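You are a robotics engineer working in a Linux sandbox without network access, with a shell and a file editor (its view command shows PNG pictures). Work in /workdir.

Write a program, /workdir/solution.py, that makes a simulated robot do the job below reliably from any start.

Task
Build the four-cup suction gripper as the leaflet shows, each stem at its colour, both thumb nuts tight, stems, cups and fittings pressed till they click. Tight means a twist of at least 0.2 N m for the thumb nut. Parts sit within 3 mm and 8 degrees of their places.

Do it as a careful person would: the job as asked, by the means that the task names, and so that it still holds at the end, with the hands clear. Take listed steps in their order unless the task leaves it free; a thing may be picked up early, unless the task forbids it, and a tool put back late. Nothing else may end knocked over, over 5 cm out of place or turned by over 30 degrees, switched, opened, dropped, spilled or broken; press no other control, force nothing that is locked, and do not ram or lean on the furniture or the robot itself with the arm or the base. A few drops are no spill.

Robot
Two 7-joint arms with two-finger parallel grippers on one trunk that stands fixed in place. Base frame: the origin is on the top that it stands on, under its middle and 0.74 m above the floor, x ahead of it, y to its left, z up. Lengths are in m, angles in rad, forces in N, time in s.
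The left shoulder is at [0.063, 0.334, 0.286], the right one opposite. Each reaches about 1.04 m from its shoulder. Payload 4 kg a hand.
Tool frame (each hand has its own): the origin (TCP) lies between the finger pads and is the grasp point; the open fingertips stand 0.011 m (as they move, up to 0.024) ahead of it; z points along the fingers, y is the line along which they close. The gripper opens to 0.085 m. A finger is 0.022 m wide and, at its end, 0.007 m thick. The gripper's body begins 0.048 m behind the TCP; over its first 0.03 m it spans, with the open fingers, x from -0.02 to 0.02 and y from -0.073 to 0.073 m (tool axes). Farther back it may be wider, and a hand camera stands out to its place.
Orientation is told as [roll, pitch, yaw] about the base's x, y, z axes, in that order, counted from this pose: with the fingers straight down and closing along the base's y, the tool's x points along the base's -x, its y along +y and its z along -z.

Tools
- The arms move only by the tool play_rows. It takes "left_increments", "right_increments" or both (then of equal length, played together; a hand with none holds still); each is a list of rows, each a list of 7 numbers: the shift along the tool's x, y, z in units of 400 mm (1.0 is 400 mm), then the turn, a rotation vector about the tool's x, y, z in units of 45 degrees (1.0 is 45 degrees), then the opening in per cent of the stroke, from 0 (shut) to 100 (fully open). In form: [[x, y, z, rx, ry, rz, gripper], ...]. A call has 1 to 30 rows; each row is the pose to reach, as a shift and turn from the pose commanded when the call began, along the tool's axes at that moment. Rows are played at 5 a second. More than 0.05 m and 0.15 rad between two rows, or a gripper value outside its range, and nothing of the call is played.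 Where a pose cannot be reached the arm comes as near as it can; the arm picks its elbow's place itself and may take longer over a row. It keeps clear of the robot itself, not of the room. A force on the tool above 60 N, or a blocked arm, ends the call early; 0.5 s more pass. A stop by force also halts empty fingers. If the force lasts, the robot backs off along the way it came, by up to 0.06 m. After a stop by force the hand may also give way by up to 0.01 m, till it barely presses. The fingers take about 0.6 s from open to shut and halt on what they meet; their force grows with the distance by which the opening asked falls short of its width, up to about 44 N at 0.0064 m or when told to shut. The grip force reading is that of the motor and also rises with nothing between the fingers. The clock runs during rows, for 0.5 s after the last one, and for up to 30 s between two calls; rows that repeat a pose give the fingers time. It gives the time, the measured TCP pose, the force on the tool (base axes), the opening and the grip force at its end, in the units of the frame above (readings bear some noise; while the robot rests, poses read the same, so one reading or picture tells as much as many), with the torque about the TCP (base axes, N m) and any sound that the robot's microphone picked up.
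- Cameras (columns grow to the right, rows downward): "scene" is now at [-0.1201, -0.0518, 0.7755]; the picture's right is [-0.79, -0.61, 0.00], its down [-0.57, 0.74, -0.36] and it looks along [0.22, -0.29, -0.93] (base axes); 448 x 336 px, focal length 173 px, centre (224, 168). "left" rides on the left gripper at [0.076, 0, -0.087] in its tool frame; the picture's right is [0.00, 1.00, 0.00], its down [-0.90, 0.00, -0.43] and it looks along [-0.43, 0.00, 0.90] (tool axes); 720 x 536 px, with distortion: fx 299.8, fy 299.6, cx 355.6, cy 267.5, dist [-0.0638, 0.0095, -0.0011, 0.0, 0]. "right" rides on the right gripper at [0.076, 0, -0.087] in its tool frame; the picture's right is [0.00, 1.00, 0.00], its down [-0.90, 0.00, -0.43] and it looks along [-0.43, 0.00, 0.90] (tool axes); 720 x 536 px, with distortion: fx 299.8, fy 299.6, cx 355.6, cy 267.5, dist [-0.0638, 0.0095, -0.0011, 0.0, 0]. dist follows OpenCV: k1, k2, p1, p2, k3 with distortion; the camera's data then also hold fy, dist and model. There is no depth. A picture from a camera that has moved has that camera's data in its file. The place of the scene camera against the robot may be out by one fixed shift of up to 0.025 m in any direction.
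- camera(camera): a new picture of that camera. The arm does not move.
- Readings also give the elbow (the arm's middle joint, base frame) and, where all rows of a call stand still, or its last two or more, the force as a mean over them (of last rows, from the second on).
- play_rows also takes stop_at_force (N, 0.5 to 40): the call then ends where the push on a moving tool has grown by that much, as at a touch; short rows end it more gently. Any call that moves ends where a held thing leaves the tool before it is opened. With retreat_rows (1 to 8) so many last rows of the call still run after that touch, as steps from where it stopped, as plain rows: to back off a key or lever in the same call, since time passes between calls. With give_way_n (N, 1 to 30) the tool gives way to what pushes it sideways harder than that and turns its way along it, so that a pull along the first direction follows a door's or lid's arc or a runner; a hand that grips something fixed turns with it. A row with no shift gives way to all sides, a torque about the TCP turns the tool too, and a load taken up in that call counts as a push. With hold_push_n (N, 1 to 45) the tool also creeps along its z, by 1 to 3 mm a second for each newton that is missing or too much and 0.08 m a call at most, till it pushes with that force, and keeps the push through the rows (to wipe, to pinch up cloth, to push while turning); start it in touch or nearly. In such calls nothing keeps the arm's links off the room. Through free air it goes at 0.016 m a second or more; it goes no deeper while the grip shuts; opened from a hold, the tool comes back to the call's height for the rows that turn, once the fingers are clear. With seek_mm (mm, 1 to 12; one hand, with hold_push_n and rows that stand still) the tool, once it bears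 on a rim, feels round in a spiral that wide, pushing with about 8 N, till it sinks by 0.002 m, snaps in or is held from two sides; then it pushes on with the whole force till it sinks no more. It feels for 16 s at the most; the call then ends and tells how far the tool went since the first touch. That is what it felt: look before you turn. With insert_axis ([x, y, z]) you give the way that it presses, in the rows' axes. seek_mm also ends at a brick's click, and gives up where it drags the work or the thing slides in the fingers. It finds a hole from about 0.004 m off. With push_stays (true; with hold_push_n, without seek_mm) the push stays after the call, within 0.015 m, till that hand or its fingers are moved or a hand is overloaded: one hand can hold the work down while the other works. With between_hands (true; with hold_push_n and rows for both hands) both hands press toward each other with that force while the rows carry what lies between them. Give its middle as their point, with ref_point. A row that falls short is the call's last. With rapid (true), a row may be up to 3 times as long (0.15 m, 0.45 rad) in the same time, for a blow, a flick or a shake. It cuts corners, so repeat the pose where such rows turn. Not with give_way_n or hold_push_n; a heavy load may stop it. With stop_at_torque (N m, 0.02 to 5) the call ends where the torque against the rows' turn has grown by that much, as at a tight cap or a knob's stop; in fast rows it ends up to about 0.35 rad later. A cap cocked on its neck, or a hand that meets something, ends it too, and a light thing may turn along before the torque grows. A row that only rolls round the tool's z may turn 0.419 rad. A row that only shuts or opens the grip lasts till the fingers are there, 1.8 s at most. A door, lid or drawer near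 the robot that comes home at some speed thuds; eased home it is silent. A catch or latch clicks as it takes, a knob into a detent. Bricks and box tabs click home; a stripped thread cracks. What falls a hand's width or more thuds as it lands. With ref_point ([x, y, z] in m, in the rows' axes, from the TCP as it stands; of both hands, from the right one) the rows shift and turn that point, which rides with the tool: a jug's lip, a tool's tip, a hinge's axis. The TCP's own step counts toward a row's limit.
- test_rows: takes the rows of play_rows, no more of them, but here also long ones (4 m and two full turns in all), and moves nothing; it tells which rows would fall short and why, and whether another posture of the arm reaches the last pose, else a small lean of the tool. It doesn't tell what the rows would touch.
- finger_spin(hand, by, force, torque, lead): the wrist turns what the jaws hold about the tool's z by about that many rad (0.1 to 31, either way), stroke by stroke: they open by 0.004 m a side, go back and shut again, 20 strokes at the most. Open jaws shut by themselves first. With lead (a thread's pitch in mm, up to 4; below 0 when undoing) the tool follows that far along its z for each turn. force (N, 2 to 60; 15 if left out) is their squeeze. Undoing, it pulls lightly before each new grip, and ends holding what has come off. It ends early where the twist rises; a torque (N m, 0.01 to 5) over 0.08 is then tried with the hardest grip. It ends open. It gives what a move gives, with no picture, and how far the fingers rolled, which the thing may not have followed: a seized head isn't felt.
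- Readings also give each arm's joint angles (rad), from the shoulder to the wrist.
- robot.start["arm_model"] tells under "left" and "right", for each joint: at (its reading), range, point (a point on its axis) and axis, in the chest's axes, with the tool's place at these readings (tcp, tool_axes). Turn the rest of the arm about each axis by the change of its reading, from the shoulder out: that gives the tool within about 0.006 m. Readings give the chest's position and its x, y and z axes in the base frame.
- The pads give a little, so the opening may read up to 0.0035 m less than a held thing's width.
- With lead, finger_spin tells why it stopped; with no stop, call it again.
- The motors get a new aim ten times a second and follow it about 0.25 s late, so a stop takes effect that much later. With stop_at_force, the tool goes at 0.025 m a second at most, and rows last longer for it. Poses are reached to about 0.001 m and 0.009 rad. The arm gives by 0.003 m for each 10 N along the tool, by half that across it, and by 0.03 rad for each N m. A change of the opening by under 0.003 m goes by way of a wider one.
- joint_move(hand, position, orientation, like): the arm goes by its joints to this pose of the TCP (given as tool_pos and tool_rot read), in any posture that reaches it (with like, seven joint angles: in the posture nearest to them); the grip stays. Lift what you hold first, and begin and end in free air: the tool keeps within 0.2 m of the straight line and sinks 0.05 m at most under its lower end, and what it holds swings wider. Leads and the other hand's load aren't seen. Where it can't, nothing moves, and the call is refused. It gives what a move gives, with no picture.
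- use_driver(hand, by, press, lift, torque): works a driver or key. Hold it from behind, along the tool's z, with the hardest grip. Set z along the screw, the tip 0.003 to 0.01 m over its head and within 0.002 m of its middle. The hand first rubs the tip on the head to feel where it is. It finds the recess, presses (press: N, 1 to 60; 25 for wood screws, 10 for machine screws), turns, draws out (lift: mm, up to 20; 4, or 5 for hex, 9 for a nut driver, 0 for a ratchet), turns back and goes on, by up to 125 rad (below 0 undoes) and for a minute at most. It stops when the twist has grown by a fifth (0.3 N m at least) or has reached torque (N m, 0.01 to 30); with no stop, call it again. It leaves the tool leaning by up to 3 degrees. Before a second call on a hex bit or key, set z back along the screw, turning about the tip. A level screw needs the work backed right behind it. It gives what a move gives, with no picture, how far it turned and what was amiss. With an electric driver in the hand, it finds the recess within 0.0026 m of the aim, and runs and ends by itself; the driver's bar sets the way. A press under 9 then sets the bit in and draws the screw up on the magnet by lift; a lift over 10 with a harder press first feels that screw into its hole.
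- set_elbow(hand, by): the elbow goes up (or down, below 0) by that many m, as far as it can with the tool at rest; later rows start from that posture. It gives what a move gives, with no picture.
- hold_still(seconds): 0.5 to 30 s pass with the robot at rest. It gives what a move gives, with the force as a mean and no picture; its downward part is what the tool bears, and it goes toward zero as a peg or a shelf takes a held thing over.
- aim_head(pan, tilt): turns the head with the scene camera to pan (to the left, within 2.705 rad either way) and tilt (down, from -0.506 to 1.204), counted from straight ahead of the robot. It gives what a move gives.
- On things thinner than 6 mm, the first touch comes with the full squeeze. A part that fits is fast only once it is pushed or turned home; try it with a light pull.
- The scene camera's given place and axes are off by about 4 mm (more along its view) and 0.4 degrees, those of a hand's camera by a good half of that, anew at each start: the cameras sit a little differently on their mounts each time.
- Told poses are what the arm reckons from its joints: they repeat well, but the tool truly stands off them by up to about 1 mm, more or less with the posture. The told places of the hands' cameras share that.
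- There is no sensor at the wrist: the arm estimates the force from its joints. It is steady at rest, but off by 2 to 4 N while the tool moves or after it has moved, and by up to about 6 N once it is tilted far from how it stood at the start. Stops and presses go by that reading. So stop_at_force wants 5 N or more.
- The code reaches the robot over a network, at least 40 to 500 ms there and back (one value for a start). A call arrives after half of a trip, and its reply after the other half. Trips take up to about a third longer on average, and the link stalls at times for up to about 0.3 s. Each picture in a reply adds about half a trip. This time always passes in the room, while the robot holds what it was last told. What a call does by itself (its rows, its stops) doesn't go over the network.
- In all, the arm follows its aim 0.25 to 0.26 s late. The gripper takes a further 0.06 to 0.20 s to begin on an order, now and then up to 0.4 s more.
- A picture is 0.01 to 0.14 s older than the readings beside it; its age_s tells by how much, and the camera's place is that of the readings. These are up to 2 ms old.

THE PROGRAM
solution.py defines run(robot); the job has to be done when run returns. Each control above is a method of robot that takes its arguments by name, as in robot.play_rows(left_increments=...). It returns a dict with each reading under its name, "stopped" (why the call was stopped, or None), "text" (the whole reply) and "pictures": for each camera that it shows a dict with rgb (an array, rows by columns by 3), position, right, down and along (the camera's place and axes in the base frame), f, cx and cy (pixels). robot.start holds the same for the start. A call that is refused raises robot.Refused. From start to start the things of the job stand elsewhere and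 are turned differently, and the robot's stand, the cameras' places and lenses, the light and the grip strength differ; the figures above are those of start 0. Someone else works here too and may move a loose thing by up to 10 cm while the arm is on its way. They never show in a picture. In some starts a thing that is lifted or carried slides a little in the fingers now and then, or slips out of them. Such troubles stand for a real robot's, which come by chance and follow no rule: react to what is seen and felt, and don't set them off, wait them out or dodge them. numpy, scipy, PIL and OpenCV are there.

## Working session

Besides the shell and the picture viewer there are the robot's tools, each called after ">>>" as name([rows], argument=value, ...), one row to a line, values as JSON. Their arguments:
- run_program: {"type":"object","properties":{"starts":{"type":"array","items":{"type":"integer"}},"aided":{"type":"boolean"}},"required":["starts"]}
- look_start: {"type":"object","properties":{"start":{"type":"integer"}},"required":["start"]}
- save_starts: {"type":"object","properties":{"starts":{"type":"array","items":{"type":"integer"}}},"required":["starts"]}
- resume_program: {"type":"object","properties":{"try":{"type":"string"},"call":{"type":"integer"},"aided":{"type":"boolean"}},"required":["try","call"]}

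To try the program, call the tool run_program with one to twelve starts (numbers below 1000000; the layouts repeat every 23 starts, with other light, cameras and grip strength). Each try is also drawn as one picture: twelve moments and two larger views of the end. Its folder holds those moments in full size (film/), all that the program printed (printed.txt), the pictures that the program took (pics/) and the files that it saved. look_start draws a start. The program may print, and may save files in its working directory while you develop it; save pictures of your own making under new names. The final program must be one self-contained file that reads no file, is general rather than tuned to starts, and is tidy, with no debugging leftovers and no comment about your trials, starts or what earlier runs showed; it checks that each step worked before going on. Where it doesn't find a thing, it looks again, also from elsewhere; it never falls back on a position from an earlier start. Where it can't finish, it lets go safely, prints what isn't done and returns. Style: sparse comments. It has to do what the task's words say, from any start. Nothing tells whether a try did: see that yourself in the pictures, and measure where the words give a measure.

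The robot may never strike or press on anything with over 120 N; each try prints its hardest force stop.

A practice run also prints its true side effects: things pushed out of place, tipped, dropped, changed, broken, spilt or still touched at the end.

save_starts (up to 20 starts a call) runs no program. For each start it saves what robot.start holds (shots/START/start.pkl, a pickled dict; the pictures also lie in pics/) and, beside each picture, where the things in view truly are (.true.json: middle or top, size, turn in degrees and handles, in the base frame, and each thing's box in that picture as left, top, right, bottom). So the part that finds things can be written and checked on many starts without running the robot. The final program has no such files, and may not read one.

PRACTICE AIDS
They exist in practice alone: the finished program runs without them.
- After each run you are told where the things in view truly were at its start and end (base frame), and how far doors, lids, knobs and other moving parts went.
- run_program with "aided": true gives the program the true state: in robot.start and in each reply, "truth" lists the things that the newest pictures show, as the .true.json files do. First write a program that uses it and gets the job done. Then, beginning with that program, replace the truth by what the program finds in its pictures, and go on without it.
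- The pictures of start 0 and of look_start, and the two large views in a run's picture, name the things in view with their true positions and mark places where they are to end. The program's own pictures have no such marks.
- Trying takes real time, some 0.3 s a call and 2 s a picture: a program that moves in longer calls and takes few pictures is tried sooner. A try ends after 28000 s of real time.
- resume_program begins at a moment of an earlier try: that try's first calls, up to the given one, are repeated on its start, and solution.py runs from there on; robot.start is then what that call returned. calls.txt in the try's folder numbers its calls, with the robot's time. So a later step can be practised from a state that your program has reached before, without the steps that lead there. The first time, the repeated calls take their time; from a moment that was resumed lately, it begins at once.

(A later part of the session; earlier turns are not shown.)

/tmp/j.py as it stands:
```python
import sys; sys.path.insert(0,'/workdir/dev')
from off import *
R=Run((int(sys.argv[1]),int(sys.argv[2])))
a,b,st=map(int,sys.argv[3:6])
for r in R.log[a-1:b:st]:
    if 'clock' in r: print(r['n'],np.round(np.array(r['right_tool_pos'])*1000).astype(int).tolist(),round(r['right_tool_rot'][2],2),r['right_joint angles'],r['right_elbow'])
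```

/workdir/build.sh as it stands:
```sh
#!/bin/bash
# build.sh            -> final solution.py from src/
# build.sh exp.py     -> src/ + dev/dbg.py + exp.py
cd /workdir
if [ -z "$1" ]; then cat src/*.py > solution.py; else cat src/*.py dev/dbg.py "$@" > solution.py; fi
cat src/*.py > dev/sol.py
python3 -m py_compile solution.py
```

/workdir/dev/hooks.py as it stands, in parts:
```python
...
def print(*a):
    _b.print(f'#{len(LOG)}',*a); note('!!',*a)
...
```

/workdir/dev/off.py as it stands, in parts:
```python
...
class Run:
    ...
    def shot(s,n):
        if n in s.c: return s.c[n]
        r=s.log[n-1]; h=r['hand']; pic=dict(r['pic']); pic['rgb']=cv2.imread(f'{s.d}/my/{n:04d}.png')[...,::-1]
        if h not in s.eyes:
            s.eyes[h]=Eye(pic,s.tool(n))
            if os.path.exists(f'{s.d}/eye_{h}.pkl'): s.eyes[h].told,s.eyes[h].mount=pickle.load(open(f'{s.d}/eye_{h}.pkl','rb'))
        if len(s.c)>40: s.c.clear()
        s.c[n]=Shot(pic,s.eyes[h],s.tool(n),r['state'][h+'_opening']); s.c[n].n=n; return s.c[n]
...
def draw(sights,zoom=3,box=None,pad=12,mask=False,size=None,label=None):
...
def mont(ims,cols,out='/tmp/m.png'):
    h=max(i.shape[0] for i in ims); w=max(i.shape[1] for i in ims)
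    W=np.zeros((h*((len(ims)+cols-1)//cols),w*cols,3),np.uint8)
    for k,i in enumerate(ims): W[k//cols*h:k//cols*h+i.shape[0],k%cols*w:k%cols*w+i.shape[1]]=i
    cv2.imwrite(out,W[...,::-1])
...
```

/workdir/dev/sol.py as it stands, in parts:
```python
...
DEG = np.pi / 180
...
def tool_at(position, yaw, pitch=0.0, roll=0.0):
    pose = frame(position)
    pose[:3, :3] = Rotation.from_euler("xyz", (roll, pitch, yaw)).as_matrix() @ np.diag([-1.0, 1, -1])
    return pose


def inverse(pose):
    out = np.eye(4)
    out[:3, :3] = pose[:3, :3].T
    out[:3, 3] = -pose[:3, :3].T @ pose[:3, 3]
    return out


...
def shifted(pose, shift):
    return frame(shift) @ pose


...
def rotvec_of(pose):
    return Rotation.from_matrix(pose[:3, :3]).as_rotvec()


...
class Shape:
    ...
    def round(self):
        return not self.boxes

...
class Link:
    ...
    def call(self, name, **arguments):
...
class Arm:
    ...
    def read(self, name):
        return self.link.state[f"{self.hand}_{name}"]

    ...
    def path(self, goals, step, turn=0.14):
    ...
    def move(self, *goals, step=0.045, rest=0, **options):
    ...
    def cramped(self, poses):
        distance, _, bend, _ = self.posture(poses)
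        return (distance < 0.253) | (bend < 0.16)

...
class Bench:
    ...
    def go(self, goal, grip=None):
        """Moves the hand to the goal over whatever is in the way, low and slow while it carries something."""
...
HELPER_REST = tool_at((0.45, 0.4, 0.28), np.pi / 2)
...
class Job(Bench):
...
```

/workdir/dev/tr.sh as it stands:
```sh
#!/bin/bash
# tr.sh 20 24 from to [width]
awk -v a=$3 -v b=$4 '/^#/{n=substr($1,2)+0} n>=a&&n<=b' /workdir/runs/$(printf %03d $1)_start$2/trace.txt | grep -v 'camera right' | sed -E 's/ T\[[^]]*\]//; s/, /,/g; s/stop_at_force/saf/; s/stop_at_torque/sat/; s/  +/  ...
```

```bash
cd /workdir && python3 /tmp/j.py 20 24 1 400 7; python3 /tmp/j.py 20 28 14 27 1
```

```text
1 [207, -782, 265] 0.0 [-0.991, 0.442, 0.408, 1.456, -0.178, 1.281, -1.726] [0.1551, -0.485, 0.665]
8 [182, -659, 100] -1.92 [-1.574, 0.476, -0.468, 2.101, 0.346, 0.639, 2.091] [0.053, -0.521, 0.661]
22 [241, 0, 160] -2.5 [0.89, 0.363, -0.227, 1.953, 0.106, 0.838, -0.536] [0.158, -0.2179, 0.68]
29 [200, -720, 160] 3.14 [-0.653, 0.515, 0.829, 1.859, -0.454, 0.97, 1.681] [0.2231, -0.464, 0.65]
43 [241, -518, 39] -3.0 [-0.806, 0.492, 0.002, 2.45, -0.005, 0.199, 0.955] [0.1938, -0.477, 0.657]
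50 [313, -222, 79] -2.1 [0.215, 0.384, -0.234, 2.367, 0.227, 0.407, 0.405] [0.214, -0.302, 0.6758]
57 [282, -550, 38] 3.0 [-0.712, 0.539, 0.091, 2.286, -0.133, 0.323, 0.771] [0.2211, -0.4758, 0.6459]
64 [313, -287, 78] 2.1 [0.466, 0.358, 0.38, 2.438, -0.351, 0.389, -0.824] [0.1961, -0.268, 0.6789]
71 [273, -700, 38] 2.74 [-0.84, 0.681, 0.305, 1.93, -0.353, 0.581, 0.983] [0.234, -0.532, 0.6119]
78 [313, -350, 78] 2.1 [0.358, 0.37, 0.552, 2.45, -0.48, 0.412, -0.438] [0.2081, -0.281, 0.6769]
85 [229, -727, 38] 2.92 [-0.899, 0.702, 0.401, 1.911, -0.447, 0.62, 1.361] [0.226, -0.5482, 0.606]
92 [314, -414, 79] 2.1 [0.243, 0.422, 0.737, 2.416, -0.632, 0.485, -0.021] [0.233, -0.2948, 0.6681]
99 [183, -619, 37] 1.51 [-0.634, 0.639, 0.749, 2.307, -0.937, 0.532, 0.508] [0.2611, -0.4858, 0.621]
106 [313, -319, 66] 1.57 [0.541, 0.436, 0.656, 2.47, -0.714, 0.408, -0.829] [0.2191, -0.2421, 0.6652]
113 [313, -318, 55] 1.57 [0.354, 0.438, 0.405, 2.475, -0.588, 0.305, -0.99] [0.2321, -0.2733, 0.6659]
120 [102, -614, 41] 1.51 [-1.084, 0.534, 0.459, 2.377, -0.7, 0.36, 0.525] [0.1561, -0.5242, 0.6471]
127 [313, -318, 61] 1.58 [0.368, 0.419, 0.419, 2.471, -0.543, 0.325, -1.028] [0.2239, -0.273, 0.669]
134 [313, -318, 160] -3.11 [0.487, 0.101, 0.487, 2.323, -0.07, 0.728, 0.08] [0.1031, -0.3142, 0.7041]
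141 [237, -592, 56] 2.87 [-0.583, 0.527, 0.534, 2.283, -0.611, 0.468, 1.339] [0.2362, -0.4531, 0.6481]
148 [313, -254, 113] -1.59 [0.503, 0.25, 0.257, 2.365, -0.119, 0.536, 1.4] [0.1551, -0.2841, 0.6929]
155 [313, -254, 79] 1.42 [0.654, 0.374, 0.459, 2.412, -0.396, 0.426, -1.581] [0.188, -0.24, 0.6771]
162 [312, -254, 79] -1.59 [-0.412, 0.552, -0.939, 2.379, 0.855, 0.595, 0.34] [0.255, -0.4241, 0.6471]
169 [313, -254, 79] -1.58 [-0.396, 0.541, -0.913, 2.381, 0.845, 0.578, 0.361] [0.253, -0.4188, 0.649]
176 [313, -254, 78] 1.41 [0.665, 0.379, 0.485, 2.419, -0.445, 0.421, -1.527] [0.1878, -0.237, 0.6763]
183 [312, -254, 76] 1.41 [0.595, 0.374, 0.393, 2.421, -0.375, 0.396, -1.607] [0.1919, -0.247, 0.677]
190 [312, -254, 76] -1.59 [-0.34, 0.517, -0.831, 2.384, 0.792, 0.538, 0.415] [0.25, -0.4052, 0.654]
197 [314, -254, 76] -1.58 [-0.574, 0.815, -1.302, 2.379, 1.129, 0.888, 0.026] [0.3081, -0.503, 0.579]
204 [234, -652, 74] 2.89 [-1.731, 0.754, -0.974, 2.07, 0.894, 0.815, -0.045] [0.0062, -0.609, 0.5958]
218 [313, -382, 82] -1.58 [-1.103, 0.864, -1.396, 2.388, 1.131, 0.97, 0.478] [0.1928, -0.616, 0.564]
225 [314, -383, 81] -1.59 [-1.044, 0.689, -1.194, 2.391, 1.033, 0.761, 0.621] [0.1839, -0.5619, 0.6139]
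232 [313, -382, 80] 1.42 [0.007, 0.347, 0.267, 2.426, -0.237, 0.389, -1.26] [0.2052, -0.334, 0.6812]
239 [312, -383, 78] 1.41 [-0.017, 0.353, 0.244, 2.429, -0.232, 0.38, -1.267] [0.207, -0.338, 0.6799]
246 [313, -382, 78] -1.58 [-0.929, 0.571, -0.981, 2.395, 0.904, 0.609, 0.78] [0.1869, -0.5128, 0.643]
253 [314, -382, 77] -1.58 [-0.941, 0.585, -1.0, 2.395, 0.929, 0.62, 0.757] [0.187, -0.519, 0.64]
260 [313, -382, 76] 1.42 [-0.229, 0.361, -0.024, 2.423, 0.016, 0.36, -1.532] [0.2031, -0.3691, 0.6799]
267 [313, -381, 75] -2.15 [-1.033, 0.728, -1.204, 2.395, 1.072, 0.784, 0.01] [0.193, -0.5709, 0.604]
274 [314, -383, 148] -3.14 [-1.222, 0.463, -1.326, 2.286, 0.625, 0.841, -0.524] [0.1132, -0.5051, 0.6648]
281 [260, -84, 81] -2.98 [0.251, 0.604, -0.873, 2.215, 0.773, 0.67, -1.527] [0.289, -0.2792, 0.635]
288 [313, -447, 77] 3.14 [-1.154, 0.613, -0.993, 2.342, 0.925, 0.653, -0.56] [0.1489, -0.551, 0.633]
295 [264, -15, 86] -2.75 [0.363, 0.707, -0.925, 2.035, 0.801, 0.806, -1.375] [0.3138, -0.2421, 0.609]
302 [313, -318, 85] -2.88 [-0.723, 0.555, -1.03, 2.403, 0.885, 0.625, -0.752] [0.217, -0.4799, 0.6462]
309 [270, 54, 105] -2.87 [0.513, 0.75, -0.885, 1.803, 0.712, 0.944, -1.443] [0.3111, -0.198, 0.5971]
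316 [300, -118, 100] -2.87 [0.021, 0.585, -0.963, 2.192, 0.742, 0.731, -1.22] [0.2879, -0.3329, 0.6399]
323 [270, 54, 160] -1.41 [0.344, 0.874, -1.307, 1.737, 0.892, 1.26, -0.138] [0.364, -0.2319, 0.56]
330 [376, -70, 47] -2.3 [0.08, 0.927, -0.993, 1.899, 0.965, 0.953, -0.719] [0.393, -0.3121, 0.543]
337 [279, 162, 159] -2.45 [0.667, 0.883, -0.981, 1.367, 0.735, 1.274, -0.995] [0.3179, -0.138, 0.557]
351 [240, 0, 160] 2.68 [0.517, 0.461, -0.75, 1.943, 0.398, 0.892, -1.932] [0.2231, -0.2459, 0.6649]
365 [333, -331, 102] 1.62 [0.445, 0.353, 0.243, 2.313, 0.271, 0.586, -1.967] [0.1949, -0.272, 0.6799]
379 [325, -360, 159] 1.98 [-0.194, 0.136, -0.082, 2.272, 0.012, 0.731, -1.054] [0.1151, -0.3462, 0.7031]
393 [325, -334, 160] 3.14 [-0.284, 0.143, -0.29, 2.272, 0.058, 0.73, -0.047] [0.114, -0.352, 0.7033]
14 [240, -300, 160] 2.15 [0.152, -0.059, -0.003, 2.478, -0.002, 0.724, -1.148] [0.0359, -0.3391, 0.706]
16 [240, -300, 160] -3.03 [0.211, -0.059, 0.049, 2.482, 0.003, 0.721, -0.058] [0.0368, -0.34, 0.7061]
18 [240, -300, 160] -1.94 [0.272, -0.059, 0.105, 2.484, 0.01, 0.719, 1.03] [0.0379, -0.342, 0.7059]
20 [240, 0, 160] -1.41 [0.853, 0.37, -0.286, 1.953, 0.143, 0.841, 0.518] [0.1631, -0.2199, 0.6792]
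22 [240, 0, 160] -2.5 [1.038, 0.353, -0.038, 1.957, 0.019, 0.836, -0.447] [0.138, -0.2081, 0.6812]
24 [240, 0, 160] 2.68 [1.229, 0.347, 0.208, 1.969, -0.093, 0.833, -1.429] [0.1141, -0.1958, 0.681]
26 [199, -720, 160] 3.14 [1.162, -0.654, 2.054, 1.864, 0.674, 1.052, 0.607] [-0.0258, -0.567, 0.6229]
27 [200, -720, 160] 3.14 [1.164, -0.654, 2.054, 1.862, 0.674, 1.052, 0.606] [-0.0258, -0.567, 0.6229]
```

```bash
cd /workdir && dev/tr.sh 20 24 278 385 200
```

```text
#278 614.1 r p[260.5,-84.6,90.3] r[0.003,-0.005,-2.984] F[-3.0,0.3,0.0] o0.0304 g0.0 
#279 616.0 r {saf: 7} p[260.3,-84.1,60.9] r[0.003,-0.005,-2.984] F[-1.0,0.4,-0.5] o0.0304 g0.0 
#280 617.3 r p[260.3,-84.1,61.1] r[0.003,-0.004,-2.984] F[-0.6,0.4,-0.2] o0.0164 g31.6 
#281 618.7 r p[260.3,-84.2,80.8] r[0.003,-0.004,-2.984] F[-1.3,1.0,-1.2] o0.0164 g31.9 
#282 623.1 r p[312.3,-446.7,103.8] r[-0.001,-0.003,-3.138] F[0.0,0.1,-0.8] o0.0164 g32.1 
 measure_hold [0.0,-0.0,50.1] tilt 180 ax [0.0,0.0,-1.0] yaw 15.0
 measure_hold [-0.5,-0.1,50.3] tilt 180 ax [0.0,0.0,-1.0] yaw 15.0 | fit 0.85 [0.0,0.1,0.1,5.8,-14.9,0.0]
 follow_body True [312.7,-318.7,0.0] tilt 0 ax [0.0,0.0,1.0] yaw 90.0 | fit 0.69 [0.0,-0.4,-0.0,-0.5]
#284 625.2 r p[313.2,-447.1,86.8] r[-0.001,-0.003,-3.138] F[-1.3,-0.3,1.1] o0.0164 g31.6 
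#285 627.2 r {saf: 10} p[313.4,-446.8,83.4] r[-0.001,-0.003,-3.138] F[-1.2,0.1,-1.4] o0.0164 g31.9 {stopped: row 7: force}
#286 628.8 r {saf: 10} p[312.8,-446.5,77.0] r[0.003,0.002,3.136] F[-2.1,0.2,-0.8] o0.0164 g31.5 
#287 629.9 r p[312.8,-446.6,77.0] r[0.003,0.002,3.136] F[-2.4,0.4,-1.0] o0.0164 g31.7 
#288 630.8 r p[312.9,-446.6,76.7] r[0.003,0.002,3.136] F[-2.9,0.5,1.5] o0.0164 g32.2 
#289 631.8 r p[312.8,-446.5,76.6] r[0.003,0.002,3.136] F[-2.9,0.2,2.3] o0.0164 g32.0 
#290 632.7 r p[312.4,-446.1,75.7] r[0.003,0.002,3.136] F[-3.4,2.4,3.7] o0.0164 g31.9 {heard: snap}
#291 634.8 r p[312.3,-446.1,75.7] r[0.005,0.002,3.136] F[-2.0,0.6,-0.7] o0.0232 g0.1 
#292 636.1 r p[312.8,-446.1,99.1] r[0.005,0.002,3.136] F[-0.7,0.1,-2.3] o0.0232 g0.0 
 install ======== vacuum sensor 0
 grasp [264.7,-15.3,51.0] tilt 180 ax [0.0,0.0,-1.0] yaw -157.5 21
#293 639.7 r p[263.6,-15.7,99.6] r[-0.003,0.003,-2.746] F[-0.9,0.8,-0.4] o0.0352 g0.1 
 confirm [264.9,-14.7,11.0] tilt 0 ax [0.0,0.0,1.0] yaw 142.5 | fit 0.97 [0.2,0.6,0.0] ; merit 0.76
#295 641.1 r p[264.5,-15.3,86.2] r[-0.003,0.002,-2.746] F[-2.4,0.4,1.4] o0.0352 g0.2 
#296 643.2 r {saf: 7} p[264.5,-15.2,51.1] r[-0.003,0.003,-2.746] F[-4.0,1.2,0.9] o0.0352 g0.1 
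#297 644.3 r p[265.4,-14.4,51.2] r[0.0,-0.005,-2.746] F[-3.6,0.7,1.1] o0.0208 g31.6 
#298 645.6 r p[265.1,-14.9,71.3] r[0.0,-0.005,-2.746] F[-3.2,2.2,-0.2] o0.0208 g31.7 
#299 649.4 r p[313.1,-319.1,107.9] r[-0.003,-0.002,-2.88] F[-1.8,1.6,-0.4] o0.0204 g31.8 
 measure_hold [-0.0,0.0,40.0] tilt 180 ax [0.0,-0.0,-1.0] yaw 60.0
 measure_hold [-1.2,0.2,43.3] tilt 180 ax [0.0,-0.0,-1.0] yaw 60.0 | fit 0.47 [0.9,-0.0,0.1,-5.5,5.2,0.0] ; fit 0.77 [-0.4,0.0,3.4,-5.4,-32.5,-0.1] ; fit 0.75 [-0.4,0.0,3.3,-5.1,-36.6,-0.1] ; fit 0.77
 follow_body True [312.4,-318.7,0.0] tilt 0 ax [0.0,0.0,1.0] yaw 90.0 | fit 0.71 [0.1,0.3,-0.0,-0.5]
#301 651.7 r p[313.5,-318.0,94.7] r[0.002,0.002,-2.88] F[-2.4,2.9,0.4] o0.0204 g31.7 
#302 653.8 r {saf: 10} p[313.2,-318.3,84.8] r[0.002,0.002,-2.88] F[-2.6,1.7,0.4] o0.0204 g31.5 
#303 655.0 r p[313.3,-318.5,84.9] r[0.002,0.002,-2.88] F[-3.0,1.9,0.1] o0.0204 g32.2 
#304 655.9 r p[313.2,-318.6,83.6] r[0.002,0.002,-2.88] F[-2.9,1.2,0.8] o0.0204 g31.5 
#305 656.8 r p[313.2,-318.6,83.4] r[0.002,0.002,-2.88] F[-3.0,1.2,3.4] o0.0204 g31.7 
#306 657.8 r p[312.9,-318.2,82.3] r[0.0,0.0,-2.88] F[-4.2,2.2,4.9] o0.0204 g31.9 {heard: snap}
#307 659.5 r p[312.9,-318.2,82.3] r[0.0,0.0,-2.88] F[-2.3,1.4,0.6] o0.0276 g0.0 
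#308 660.9 r p[313.4,-318.0,108.7] r[0.002,0.0,-2.88] F[-1.2,1.0,-1.8] o0.0276 g0.1 
 install ======== brass silencer 128
 grasp [269.5,54.7,61.2] tilt 180 ax [0.0,0.0,-1.0] yaw -164.5 14.5
#309 664.3 r p[270.1,54.4,105.4] r[0.004,0.0,-2.873] F[-1.4,0.4,-0.1] o0.0288 g0.0 
 confirm [269.6,54.5,11.0] tilt 0 ax [0.0,0.0,1.0] yaw -14.5 | fit 0.62 [0.1,-0.1,0.0] ; merit 0.50
#311 665.7 r p[269.4,54.0,94.0] r[0.004,0.0,-2.873] F[0.3,-0.6,-0.5] o0.0288 g0.0 
#312 667.8 r {saf: 7} p[269.1,54.1,61.4] r[0.004,0.0,-2.873] F[-1.4,-0.2,0.1] o0.0288 g0.0 
#313 668.9 r p[269.2,54.2,61.7] r[0.004,0.0,-2.873] F[-1.4,0.3,-0.1] o0.0152 g31.7 
#314 670.2 r p[269.9,54.1,81.3] r[0.002,0.0,-2.874] F[-0.8,0.2,-1.7] o0.0152 g31.5 
#315 672.9 r p[300.0,-119.5,99.9] r[-0.004,0.002,-2.869] F[-2.3,0.7,-0.1] o0.0 g26.4 {stopped: row 10: the held thing left the tool}
 !! brass silencer: it slipped out of the fingers; trying again
#316 674.0 r p[299.7,-118.2,100.1] r[-0.004,0.002,-2.869] F[-2.5,-0.4,0.1] o0.008 g0.1 
#317 675.4 r p[300.1,-118.4,130.1] r[-0.004,0.004,-2.869] F[-2.2,0.8,-2.5] o0.008 g0.0 
#318 676.3 r p[300.0,-118.4,129.7] r[-0.004,0.002,-2.869] F[-2.1,0.8,-2.1] o0.008 g0.1 
#319 679.9 r p[270.1,54.9,159.8] r[0.003,-0.005,2.679] F[-2.8,0.3,0.1] o0.0848 g0.1 
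#321 683.6 r p[269.6,54.6,159.6] r[0.002,-0.004,-2.506] F[-2.6,0.3,-1.3] o0.0848 g0.0 
#323 687.3 r p[269.8,54.4,160.0] r[0.0,0.002,-1.405] F[-1.8,0.1,0.1] o0.0848 g0.0 
 spot 
 find brass silencer 1s [(0.57,[382,-63,13],97),(0.52,[557,-45,64],125),(0.51,[567,31,51],63),(0.49,[579,24,43],75),(0.48,[551,-14,61],61)]
 spot True [382.0,-63.1,12.9] tilt 97 ax [-0.67,-0.73,-0.13] yaw -131.1 standing False | 
 grasp [376.6,-69.1,27.8] tilt 177 ax [-0.03,-0.04,-1.0] yaw -132.4 17.0
#325 692.6 r p[377.5,-67.8,72.0] r[0.002,-0.047,-2.313] F[-0.9,1.1,0.5] o0.0316 g0.1 
 confirm [382.1,-63.9,11.8] tilt 97 ax [-0.66,-0.74,-0.13] yaw -130.5 | fit 0.64 [0.3,-0.9,-1.1,-0.2,-1.7,11.1] ; merit 0.43
#327 694.0 r p[378.0,-68.5,58.9] r[0.002,-0.047,-2.299] F[-2.8,0.1,0.7] o0.0316 g0.0 
#328 696.1 r {saf: 7} p[375.8,-69.6,26.4] r[0.002,-0.047,-2.299] F[-1.6,1.0,0.2] o0.0316 g0.0 
#329 697.4 r p[375.9,-69.6,26.6] r[0.002,-0.047,-2.299] F[-1.4,1.0,0.7] o0.0176 g32.3 
#330 698.8 r p[376.4,-69.7,47.4] r[0.002,-0.045,-2.299] F[-1.2,1.2,-2.3] o0.0176 g31.7 
#331 704.0 r p[285.6,162.7,56.2] r[-0.086,-0.173,-0.071] F[-3.7,1.4,0.5] o0.0176 g31.9 
#332 706.6 r {saf: 6} p[285.1,162.8,28.9] r[-0.085,-0.171,-0.073] F[-2.8,0.8,0.0] o0.0176 g31.3 
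#333 707.7 r p[285.1,162.8,29.0] r[-0.085,-0.171,-0.073] F[-2.7,0.8,0.4] o0.032 g0.1 
#334 709.0 r p[279.5,165.3,58.0] r[-0.085,-0.171,-0.073] F[-1.9,-0.2,-1.7] o0.032 g0.1 
#335 713.4 r p[279.2,162.1,159.9] r[-0.005,0.0,-1.356] F[-1.3,0.4,-0.9] o0.0852 g0.1 
#337 717.1 r p[278.9,162.0,159.4] r[-0.002,-0.002,-2.454] F[-1.0,1.0,-0.5] o0.0852 g0.0 
#339 720.9 r p[278.4,162.3,160.0] r[-0.004,-0.002,2.731] F[-1.6,1.1,-0.4] o0.0852 g0.0 
 spot 
 find brass silencer 1s [(0.5,[583,113,43],61),(0.47,[281,159,-1],67),(0.45,[576,105,47],77),(0.42,[544,104,67],82)]
 spot False [278.8,162.0,13.2] tilt 90 ax [1.0,-0.09,-0.0] yaw -5.0 standing False | 
#341 725.2 r p[240.0,220.1,159.6] r[0.0,0.0,2.787] F[-1.4,0.1,-0.9] o0.0852 g0.0 
#343 729.0 r p[240.0,220.2,159.7] r[0.002,0.0,-2.394] F[-2.2,1.5,-1.4] o0.0852 g0.0 
#345 732.8 r p[240.1,219.8,159.4] r[0.004,0.0,-1.293] F[-1.1,0.7,0.8] o0.0852 g0.1 
 spot 
 find brass silencer 2s [(0.53,[538,248,52],91),(0.45,[492,232,79],72)]
 spot False [278.8,162.0,13.2] tilt 90 ax [1.0,-0.09,-0.0] yaw -5.0 standing False | 
#347 738.6 r p[239.8,-0.5,160.0] r[-0.002,0.0,-1.4] F[-0.6,1.7,-1.1] o0.0852 g0.0 
#349 742.3 r p[240.1,0.2,160.3] r[0.002,0.0,-2.503] F[-0.4,2.0,-0.1] o0.0852 g0.0 
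#351 746.1 r p[240.2,0.1,160.1] r[0.0,-0.001,2.681] F[-1.4,0.1,-0.5] o0.0852 g0.1 
 spot 
 find brass silencer 1s [(0.58,[491,-37,84],62),(0.55,[536,-62,62],62),(0.46,[518,-3,65],62),(0.44,[541,-42,51],76),(0.44,[320,189,-34],40)]
 spot False [278.8,162.0,13.2] tilt 90 ax [1.0,-0.09,-0.0] yaw -5.0 standing False | 
#353 751.5 r p[239.9,-300.1,160.3] r[-0.002,-0.002,2.147] F[-3.6,1.0,-1.7] o0.0852 g0.1 
#355 755.2 r p[240.1,-299.6,160.2] r[0.002,-0.003,-3.04] F[-2.9,0.3,-1.5] o0.0852 g0.1 
#357 759.0 r p[240.1,-299.7,159.9] r[-0.002,0.0,-1.937] F[-1.2,1.8,-0.7] o0.0852 g0.0 
 follow_body True [312.4,-318.6,0.0] tilt 0 ax [0.0,0.0,1.0] yaw 90.2 | fit 0.88 [0.1,0.0,-0.0,3.1]
 spot 
 find brass silencer 2s [(0.45,[334,-375,29],54),(0.43,[-32,-209,42],114),(0.36,[328,-324,65],121)]
 spot True [334.1,-375.4,28.7] tilt 54 ax [-0.1,0.8,0.59] yaw 88.8 standing False | 
 grasp [330.4,-344.2,74.3] tilt 176 ax [0.01,-0.07,-1.0] yaw 96.8 13.0
#359 767.6 r p[329.7,-341.7,110.3] r[0.005,0.068,1.69] F[-1.6,-0.6,0.3] o0.0268 g0.1 
 confirm [331.2,-377.7,33.4] tilt 64 ax [-0.02,0.9,0.44] yaw 86.3 | fit 0.52 [-1.2,-0.3,1.6,-174.4,33.2,-73.9] ; merit 0.43
#361 769.3 r p[332.4,-333.1,96.8] r[0.047,0.243,1.627] F[-1.9,-0.5,-0.1] o0.0272 g0.1 
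#362 771.1 r {saf: 7} p[331.7,-339.0,73.3] r[0.047,0.244,1.625] F[0.2,-0.7,1.1] o0.0272 g0.0 
#363 772.2 r p[332.8,-338.7,74.3] r[0.042,0.243,1.616] F[1.1,0.7,2.9] o0.0 g25.1 
 !! brass silencer: the fingers did not get hold of it; trying again
#364 773.5 r p[331.7,-339.0,74.5] r[0.044,0.241,1.623] F[-1.9,1.3,5.7] o0.008 g0.1 
#365 774.9 r p[332.6,-331.3,102.5] r[0.044,0.243,1.625] F[-1.1,0.0,-1.6] o0.008 g0.0 
#366 776.0 r p[332.7,-331.2,130.4] r[0.044,0.241,1.625] F[-1.5,0.7,-2.0] o0.008 g0.0 
#367 779.1 r p[331.6,-377.8,160.1] r[-0.002,0.003,1.946] F[-1.8,1.8,-1.6] o0.0852 g0.1 
#369 782.9 r p[331.4,-377.7,160.1] r[0.0,-0.002,3.044] F[-1.9,1.1,-2.8] o0.0852 g0.1 
#371 786.6 r p[331.1,-377.7,160.4] r[-0.002,0.0,-2.14] F[-0.5,-0.5,-1.4] o0.0852 g0.0 
 follow_body True [312.1,-318.4,0.0] tilt 0 ax [0.0,0.0,1.0] yaw 90.1 | fit 0.72 [0.2,0.3,0.0,-1.1]
 spot 
 find brass silencer 2s [(0.47,[325,-360,13],24),(0.46,[329,-326,28],53)]
 spot True [325.1,-359.8,12.8] tilt 24 ax [0.14,0.39,0.91] yaw 60.5 standing False | 
 !! brass silencer: there is no room for the fingers; trying again
#373 790.7 r p[331.3,-378.1,190.6] r[0.0,0.0,-2.141] F[-2.2,1.0,-0.8] o0.0852 g0.1 
#374 791.6 r p[331.1,-377.5,190.1] r[-0.002,0.0,-2.14] F[-2.2,1.1,-0.7] o0.0852 g0.1 
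#375 794.0 r p[325.1,-359.3,160.3] r[-0.001,0.0,-2.105] F[-1.0,0.6,-1.2] o0.0852 g0.0 
#377 797.8 r p[325.2,-359.6,160.1] r[0.001,0.0,3.082] F[-2.4,1.0,-0.7] o0.0852 g0.1 
#379 801.5 r p[325.1,-360.3,159.4] r[-0.003,-0.002,1.984] F[-0.6,0.1,-1.2] o0.0852 g0.1 
 follow_body True [312.1,-318.5,0.0] tilt 0 ax [0.0,0.0,1.0] yaw 90.0 | fit 0.70 [-0.1,-0.0,0.0,-1.8]
 spot 
 find brass silencer 2s [(0.45,[324,-365,15],33),(0.4,[328,-357,24],12),(0.23,[333,-365,80],149)]
 spot True [324.1,-364.7,15.2] tilt 33 ax [0.16,0.51,0.84] yaw 62.9 standing False | 
 !! brass silencer: there is no room for the fingers; trying again
#381 805.5 r p[324.7,-359.6,190.3] r[-0.003,0.0,1.984] F[-2.5,0.5,-1.8] o0.0852 g0.1 
#382 806.4 r p[324.7,-359.6,190.0] r[-0.002,-0.002,1.984] F[-2.7,0.3,-1.5] o0.0852 g0.0 
#383 808.8 r p[324.0,-364.7,160.1] r[-0.002,-0.002,1.971] F[-1.9,0.3,-1.6] o0.0852 g0.0 
#385 812.5 r p[324.5,-364.3,160.1] r[0.0,0.0,3.068] F[-0.4,-0.7,-1.3] o0.0852 g0.2 
```

```bash
cd /workdir
cat > /tmp/v.py <<'E'
import sys; sys.path.insert(0,'/workdir/dev')
from off import *
R=Run((int(sys.argv[1]),int(sys.argv[2])))
ims=[draw(R.shot(int(k)),zoom=0.75,mask=False) for k in sys.argv[3:]]
mont(ims,3 if len(ims)!=4 else 2)
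E
python3 /tmp/v.py 20 24 336 338 340 320 322 324
```

```text
(no output)
```

View /tmp/m.png

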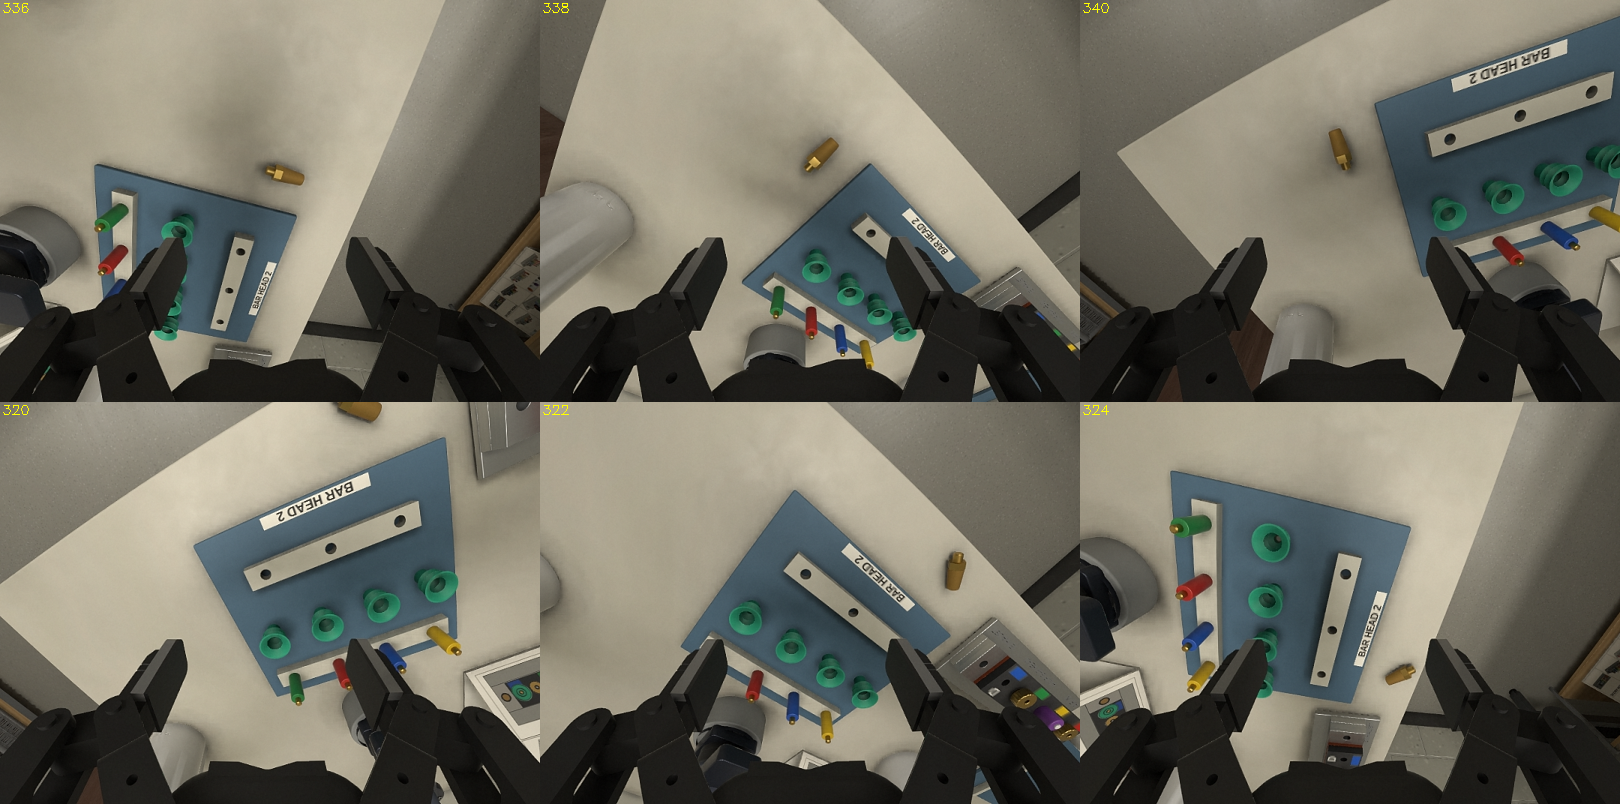

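```bash
cd /workdir && dev/tr.sh 20 26 128 165 170; echo ...; dev/tr.sh 20 26 220 262 170
```

```text
 install ======== thumb nut 64
 grasp [246.3,-587.4,35.7] tilt 180 ax [0.0,-0.0,-1.0] yaw 164.9 25
#129 302.4 r p[246.7,-587.2,74.5] r[0.0,-0.002,2.882] F[-0.4,-1.8,0.5] o0.0389 g0.0 
 confirm [246.6,-587.4,8.0] tilt 0 ax [0.0,0.0,1.0] yaw -45.1 | fit 0.90 [0.3,-0.0,-0.0] ; merit 0.70
#131 303.9 r p[246.6,-586.9,63.0] r[0.0,-0.002,2.882] F[-0.5,-0.1,0.5] o0.0389 g0.0 
#132 305.9 r {saf: 7} p[247.0,-587.6,35.6] r[0.0,-0.002,2.882] F[-0.3,-1.2,-0.2] o0.0389 g0.0 
#133 307.2 r p[247.0,-587.7,35.6] r[0.001,-0.002,2.873] F[0.5,-1.2,0.9] o0.0248 g39.4 
#134 308.6 r p[246.6,-587.6,56.0] r[0.0,-0.002,2.873] F[0.4,-0.3,-1.7] o0.0248 g38.3 
#135 311.3 r p[276.9,-431.6,91.1] r[0.004,0.003,3.004] F[0.9,0.1,0.5] o0.0 g31.5 {stopped: row 9: the held thing left the tool}
 !! thumb nut: it slipped out of the fingers; trying again
#136 312.4 r p[277.0,-432.6,90.7] r[0.004,0.001,3.002] F[0.9,0.1,0.1] o0.008 g0.0 
#137 313.8 r p[276.6,-431.7,120.7] r[0.004,0.003,3.002] F[1.9,-2.2,-0.3] o0.008 g0.2 
#138 314.8 r p[276.2,-431.5,129.8] r[0.004,0.003,3.004] F[0.3,-0.4,-1.2] o0.008 g0.0 
#139 318.4 r p[247.2,-587.8,160.3] r[0.0,0.002,-2.599] F[-0.6,-0.2,-0.2] o0.0848 g0.1 
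#141 322.4 r p[246.9,-587.5,159.8] r[0.005,-0.002,2.587] F[0.6,-1.1,-2.2] o0.0848 g0.1 
#143 326.4 r p[247.1,-588.0,159.9] r[0.0,0.004,1.48] F[0.8,0.0,0.1] o0.0853 g0.1 
 spot 
 find thumb nut 2s [(0.76,[517,-523,105],150),(0.55,[520,-514,69],30),(0.51,[538,-504,59],31),(0.48,[510,-521,75],31),(0.47,[482,-537,91],31)]
 spot False [246.6,-587.4,8.0] tilt 0 ax [0.0,0.0,1.0] yaw -45.1 standing True | 
#145 330.9 r p[240.0,-600.2,160.1] r[0.0,-0.005,1.461] F[1.5,-0.4,0.3] o0.0848 g0.0 
#147 334.8 r p[239.7,-600.6,160.0] r[-0.002,0.003,2.553] F[1.2,-1.0,0.7] o0.0848 g0.0 
#149 338.8 r p[240.2,-600.0,160.3] r[-0.003,0.002,-2.622] F[0.4,-0.7,-0.4] o0.0848 g0.0 
 spot 
 find thumb nut 2s [(0.71,[439,-574,142],149),(0.66,[457,-554,100],32),(0.65,[495,-546,113],151),(0.52,[529,-526,59],30),(0.46,[472,-551,91],33)]
 spot False [246.6,-587.4,8.0] tilt 0 ax [0.0,0.0,1.0] yaw -45.1 standing True | 
#151 344.4 r p[239.5,-820.0,159.7] r[0.0,0.0,-2.773] F[-0.6,-0.8,0.1] o0.0848 g0.1 
#153 348.3 r p[240.0,-820.2,160.2] r[-0.002,-0.002,2.412] F[-0.1,-0.9,0.4] o0.0848 g0.0 
#155 352.3 r p[240.4,-820.5,159.7] r[-0.002,-0.002,1.311] F[-0.5,-0.9,-0.4] o0.0848 g0.1 
 spot 
 find thumb nut 2s [(0.57,[492,-835,102],150),(0.5,[533,-818,43],31),(0.36,[545,-795,38],33),(0.34,[519,-824,52],34),(0.33,[525,-796,50],32)]
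 spot False [246.6,-587.4,8.0] tilt 0 ax [0.0,0.0,1.0] yaw -45.1 standing True | 
#157 359.6 r p[239.9,-300.3,159.9] r[-0.002,0.0,2.155] F[0.5,-1.0,-0.7] o0.0848 g0.1 
#159 363.6 r p[240.0,-299.9,160.3] r[0.0,0.0,-3.032] F[0.6,-1.4,-0.2] o0.0848 g0.1 
#161 367.5 r p[240.0,-300.1,160.1] r[-0.002,0.002,-1.927] F[0.4,0.1,-0.5] o0.0848 g0.1 
 follow_body True [314.9,-306.9,0.0] tilt 0 ax [0.0,0.0,1.0] yaw 91.3 | fit 0.79 [0.3,-0.3,0.0,6.5]
 spot 
 find thumb nut 2s [(0.66,[259,-525,6],4),(0.44,[262,-533,9],131)]
 spot True [259.1,-524.3,8.0] tilt 0 ax [0.0,0.0,1.0] yaw -0.0 standing True | 
 grasp [259.1,-524.3,35.7] tilt 180 ax [0.0,-0.0,-1.0] yaw 165.0 25
#163 374.1 r p[259.0,-524.6,74.3] r[0.0,0.002,2.882] F[0.1,-0.3,-0.1] o0.0393 g0.1 
 confirm [260.1,-522.8,8.0] tilt 0 ax [0.0,0.0,1.0] yaw -0.0 | fit 0.90 [0.9,1.5,-0.0] ; merit 0.67
#165 375.7 r p[259.2,-523.0,62.4] r[0.002,0.0,2.882] F[0.7,0.8,1.0] o0.0393 g0.1 
...
#220 511.0 r {rapid: True} p[313.3,-242.8,75.9] r[0.003,0.004,-1.585] F[-0.3,0.2,0.0] o0.0344 g0.0 
#221 512.4 r p[313.1,-242.6,76.1] r[0.003,-0.005,-1.586] F[0.6,0.5,0.7] o0.0252 g39.2 
#222 516.5 r {sat: 0.3} p[313.3,-242.9,75.7] r[0.002,0.004,2.792] F[-0.8,-1.4,0.5] o0.0252 g38.2 {stopped: row 11: torque}
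#223 517.7 r p[313.3,-242.9,75.7] r[0.002,0.004,2.794] F[0.8,-0.3,-0.9] o0.034 g0.0 
#224 520.6 r {rapid: True} p[314.0,-242.9,75.4] r[-0.002,0.003,-1.573] F[0.6,-0.4,-0.2] o0.034 g0.1 
#225 522.1 r p[313.3,-242.1,75.9] r[-0.002,0.002,-1.576] F[-1.4,-1.4,1.0] o0.0252 g38.6 
#226 523.7 r {sat: 0.3} p[313.6,-241.8,75.8] r[0.002,0.0,-2.058] F[-0.2,-0.4,1.0] o0.0244 g38.8 {stopped: row 4: torque}
#227 525.4 r p[313.7,-241.8,75.8] r[0.004,-0.002,-2.047] F[-0.4,-0.5,-0.2] o0.0344 g0.0 
#228 526.9 r p[313.8,-241.9,106.0] r[0.004,0.0,-2.047] F[-0.2,-1.6,-0.6] o0.0344 g0.0 
#229 530.4 r p[313.4,-243.0,147.9] r[-0.002,-0.005,3.14] F[1.4,-0.9,-0.2] o0.0848 g0.0 
 follow_body True [314.5,-306.7,0.0] tilt 0 ax [0.0,0.0,1.0] yaw 91.4 | fit 0.75 [-0.1,0.3,0.0,1.8]
 check_seated EXC | fit 0.76 [-2.5] ; merit 0.62
 !! thumb nut: it does not sit in its place; trying again
#231 532.4 r p[313.2,-242.8,177.5] r[-0.002,-0.005,3.14] F[1.0,-0.7,-0.7] o0.0848 g0.1 
#232 533.3 r p[313.2,-242.8,177.8] r[-0.002,-0.005,3.14] F[0.9,-0.5,-0.9] o0.0848 g0.0 
#233 537.1 r p[313.1,-242.6,160.1] r[0.002,0.003,2.252] F[-0.1,-0.3,0.9] o0.0848 g0.1 
#235 541.1 r p[313.3,-242.5,159.8] r[0.002,-0.002,-2.928] F[0.2,-0.2,0.0] o0.0848 g0.0 
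#237 545.0 r p[313.1,-242.4,160.1] r[-0.001,0.004,-1.833] F[0.3,-1.4,-0.6] o0.0848 g0.0 
 follow_body True [314.2,-306.8,0.0] tilt 0 ax [0.0,0.0,1.0] yaw 91.5 | fit 0.72 [-0.2,0.3,0.0,1.2]
 spot 
 find thumb nut 2s [(0.68,[313,-243,47],2),(0.51,[341,-339,41],78)]
 spot True [312.6,-242.9,47.3] tilt 2 ax [0.04,0.0,1.0] yaw 37.2 standing False | 
#239 549.7 r p[312.3,-242.7,113.6] r[0.004,-0.004,-1.583] F[-0.4,-0.4,-0.5] o0.034 g0.0 
#240 552.1 r {saf: 8} p[312.5,-242.6,75.7] r[0.004,-0.004,-1.583] F[0.8,-0.4,-0.5] o0.034 g0.1 
#241 553.3 r p[312.9,-242.6,75.6] r[0.006,-0.005,-1.583] F[2.3,-0.6,0.6] o0.0252 g39.2 
#242 554.5 r {sat: 0.3,hold_push_n: 5} p[312.8,-242.9,75.5] r[0.005,0.003,-1.637] F[1.3,-2.0,0.4] o0.0252 g38.0 {stopped: row 2: torque}
#243 556.2 r p[312.8,-242.9,75.5] r[0.005,0.003,-1.635] F[0.2,0.0,-0.1] o0.034 g0.0 
#244 557.5 r {rapid: True} p[312.3,-242.9,75.8] r[0.002,-0.002,-1.583] F[1.6,-0.7,-0.2] o0.034 g0.0 
#245 558.6 r p[312.8,-242.9,75.7] r[0.004,-0.003,-1.581] F[1.9,-0.9,-0.1] o0.0248 g38.4 
#246 559.7 r {sat: 0.3} p[312.8,-243.0,75.7] r[0.004,-0.003,-1.607] F[0.0,-0.5,0.2] o0.0244 g38.8 {stopped: row 2: torque}
#247 560.9 r p[312.8,-243.0,75.6] r[0.003,-0.004,-1.601] F[0.7,0.1,0.2] o0.0344 g0.0 
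#248 562.3 r p[312.8,-242.3,105.8] r[0.005,-0.004,-1.601] F[-0.2,-0.7,-0.8] o0.0344 g0.0 
#249 566.3 r p[312.5,-242.9,147.8] r[0.0,-0.003,-3.142] F[1.1,-0.2,-0.1] o0.0848 g0.1 
 follow_body True [314.1,-306.5,0.0] tilt 0 ax [0.0,0.0,1.0] yaw 91.4 | fit 0.75 [0.3,0.1,0.0,-1.9]
 check_seated EXC | fit 0.78 [-2.5] ; merit 0.62
 !! thumb nut: it does not sit in its place; trying again
#251 568.4 r p[312.9,-243.1,178.3] r[0.002,-0.002,-3.14] F[0.5,-0.1,-1.0] o0.0848 g0.1 
#252 569.4 r p[312.7,-243.1,178.0] r[0.002,-0.003,-3.14] F[0.4,0.1,-1.1] o0.0848 g0.0 
#253 573.1 r p[312.9,-243.2,160.5] r[0.0,-0.002,2.25] F[0.1,-0.4,0.5] o0.0848 g0.0 
#255 577.0 r p[312.8,-242.9,159.8] r[-0.002,0.0,-2.933] F[0.3,0.2,-0.1] o0.0848 g0.1 
#257 581.0 r p[312.8,-243.1,160.2] r[-0.001,0.002,-1.831] F[0.2,-0.2,-0.8] o0.0848 g0.0 
 follow_body True [314.3,-306.5,0.0] tilt 0 ax [0.0,0.0,1.0] yaw 91.5 | fit 0.71 [0.1,-0.2,-0.0,1.2]
 spot 
 find thumb nut 2s [(0.69,[312,-243,47],5)]
 spot True [311.8,-243.0,46.9] tilt 5 ax [0.08,0.03,1.0] yaw 9.8 standing False | 
#259 585.4 r p[312.8,-242.8,113.5] r[-0.004,-0.002,-1.579] F[0.8,-0.7,0.6] o0.0344 g0.0 
#260 587.8 r {saf: 8} p[312.8,-242.6,75.5] r[-0.004,-0.002,-1.579] F[-0.4,-0.9,0.4] o0.0344 g0.0 
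#261 589.0 r p[313.1,-242.8,75.6] r[0.007,-0.002,-1.579] F[2.0,-1.1,0.0] o0.0244 g38.7 
#262 590.2 r {sat: 0.3,hold_push_n: 5} p[313.1,-243.1,75.4] r[0.005,-0.005,-1.649] F[0.7,-0.6,1.2] o0.0244 g38.5 {stopped: row 2: torque}
```

```bash
cd /workdir
cat > dev/e9.py <<'E'
def run(robot):
    job=Job(robot); arm,h=job.arm,job.helper
    h.move(HELPER_REST); job.go(tool_at((0.2,-0.72,.16),np.pi))
    g=tool_at((0.2,-0.31,0.04),np.pi/2,.44)
    h.move(shifted(g,(0.1,0.2,0.17)),shifted(g,(0.03,0.055,0.1)),rest=1)
    print(h.read('joint angles'),h.read('elbow'))
    def ok(arm,poses):
        rows=[]
        for p in poses:
            s=inverse(arm.aim)@p; rows.append([*(s[:3,3]/.4),*(rotvec_of(s)/(np.pi/4)),100])
        t=robot.test_rows(**{f'{arm.hand}_increments':np.array(rows).tolist()})['text']
        m=re.findall(r'short by ([0-9.]+)',t)
        return '.' if 'every row' in t else str(round(1000*max(map(float,m)))) if m else t
    for lean in (0.3,0.44,0.6,0.75):
        for y in (-0.33,-0.31,-0.29,-0.27):
            print(lean,y,[[ok(h,[tool_at((x,y,0.04),yaw*DEG,lean)]) for x in (.17,.18,.19)] for yaw in (70,90,110)])
    h.move(HELPER_REST)
    job.go(tool_at((0.31,-0.4,.2),np.pi))
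    for like in ([2.9,-.3,3.0,2.2,0,.7,0],[-.25,.3,0,2.2,0,.7,.25]):
        r=job.link.call('joint_move',hand='right',position=[.31,-.4,.2],orientation=[0,0,3.14],like=like)
        print(r['text'][:300]); print(arm.read('joint angles'),arm.read('elbow'))
    for like in ([2.0,-1.1,1.5,2.4,1.2,1.3,-1.5],[-.25,.3,0,2.2,0,.7,.25]):
        r=job.link.call('joint_move',hand='right',position=[.31,-.4,.2],orientation=[0,0,3.14],like=like)
        print(arm.read('joint angles'),arm.read('elbow'))
E
./build.sh dev/e9.py
```

```text
(no output)
```

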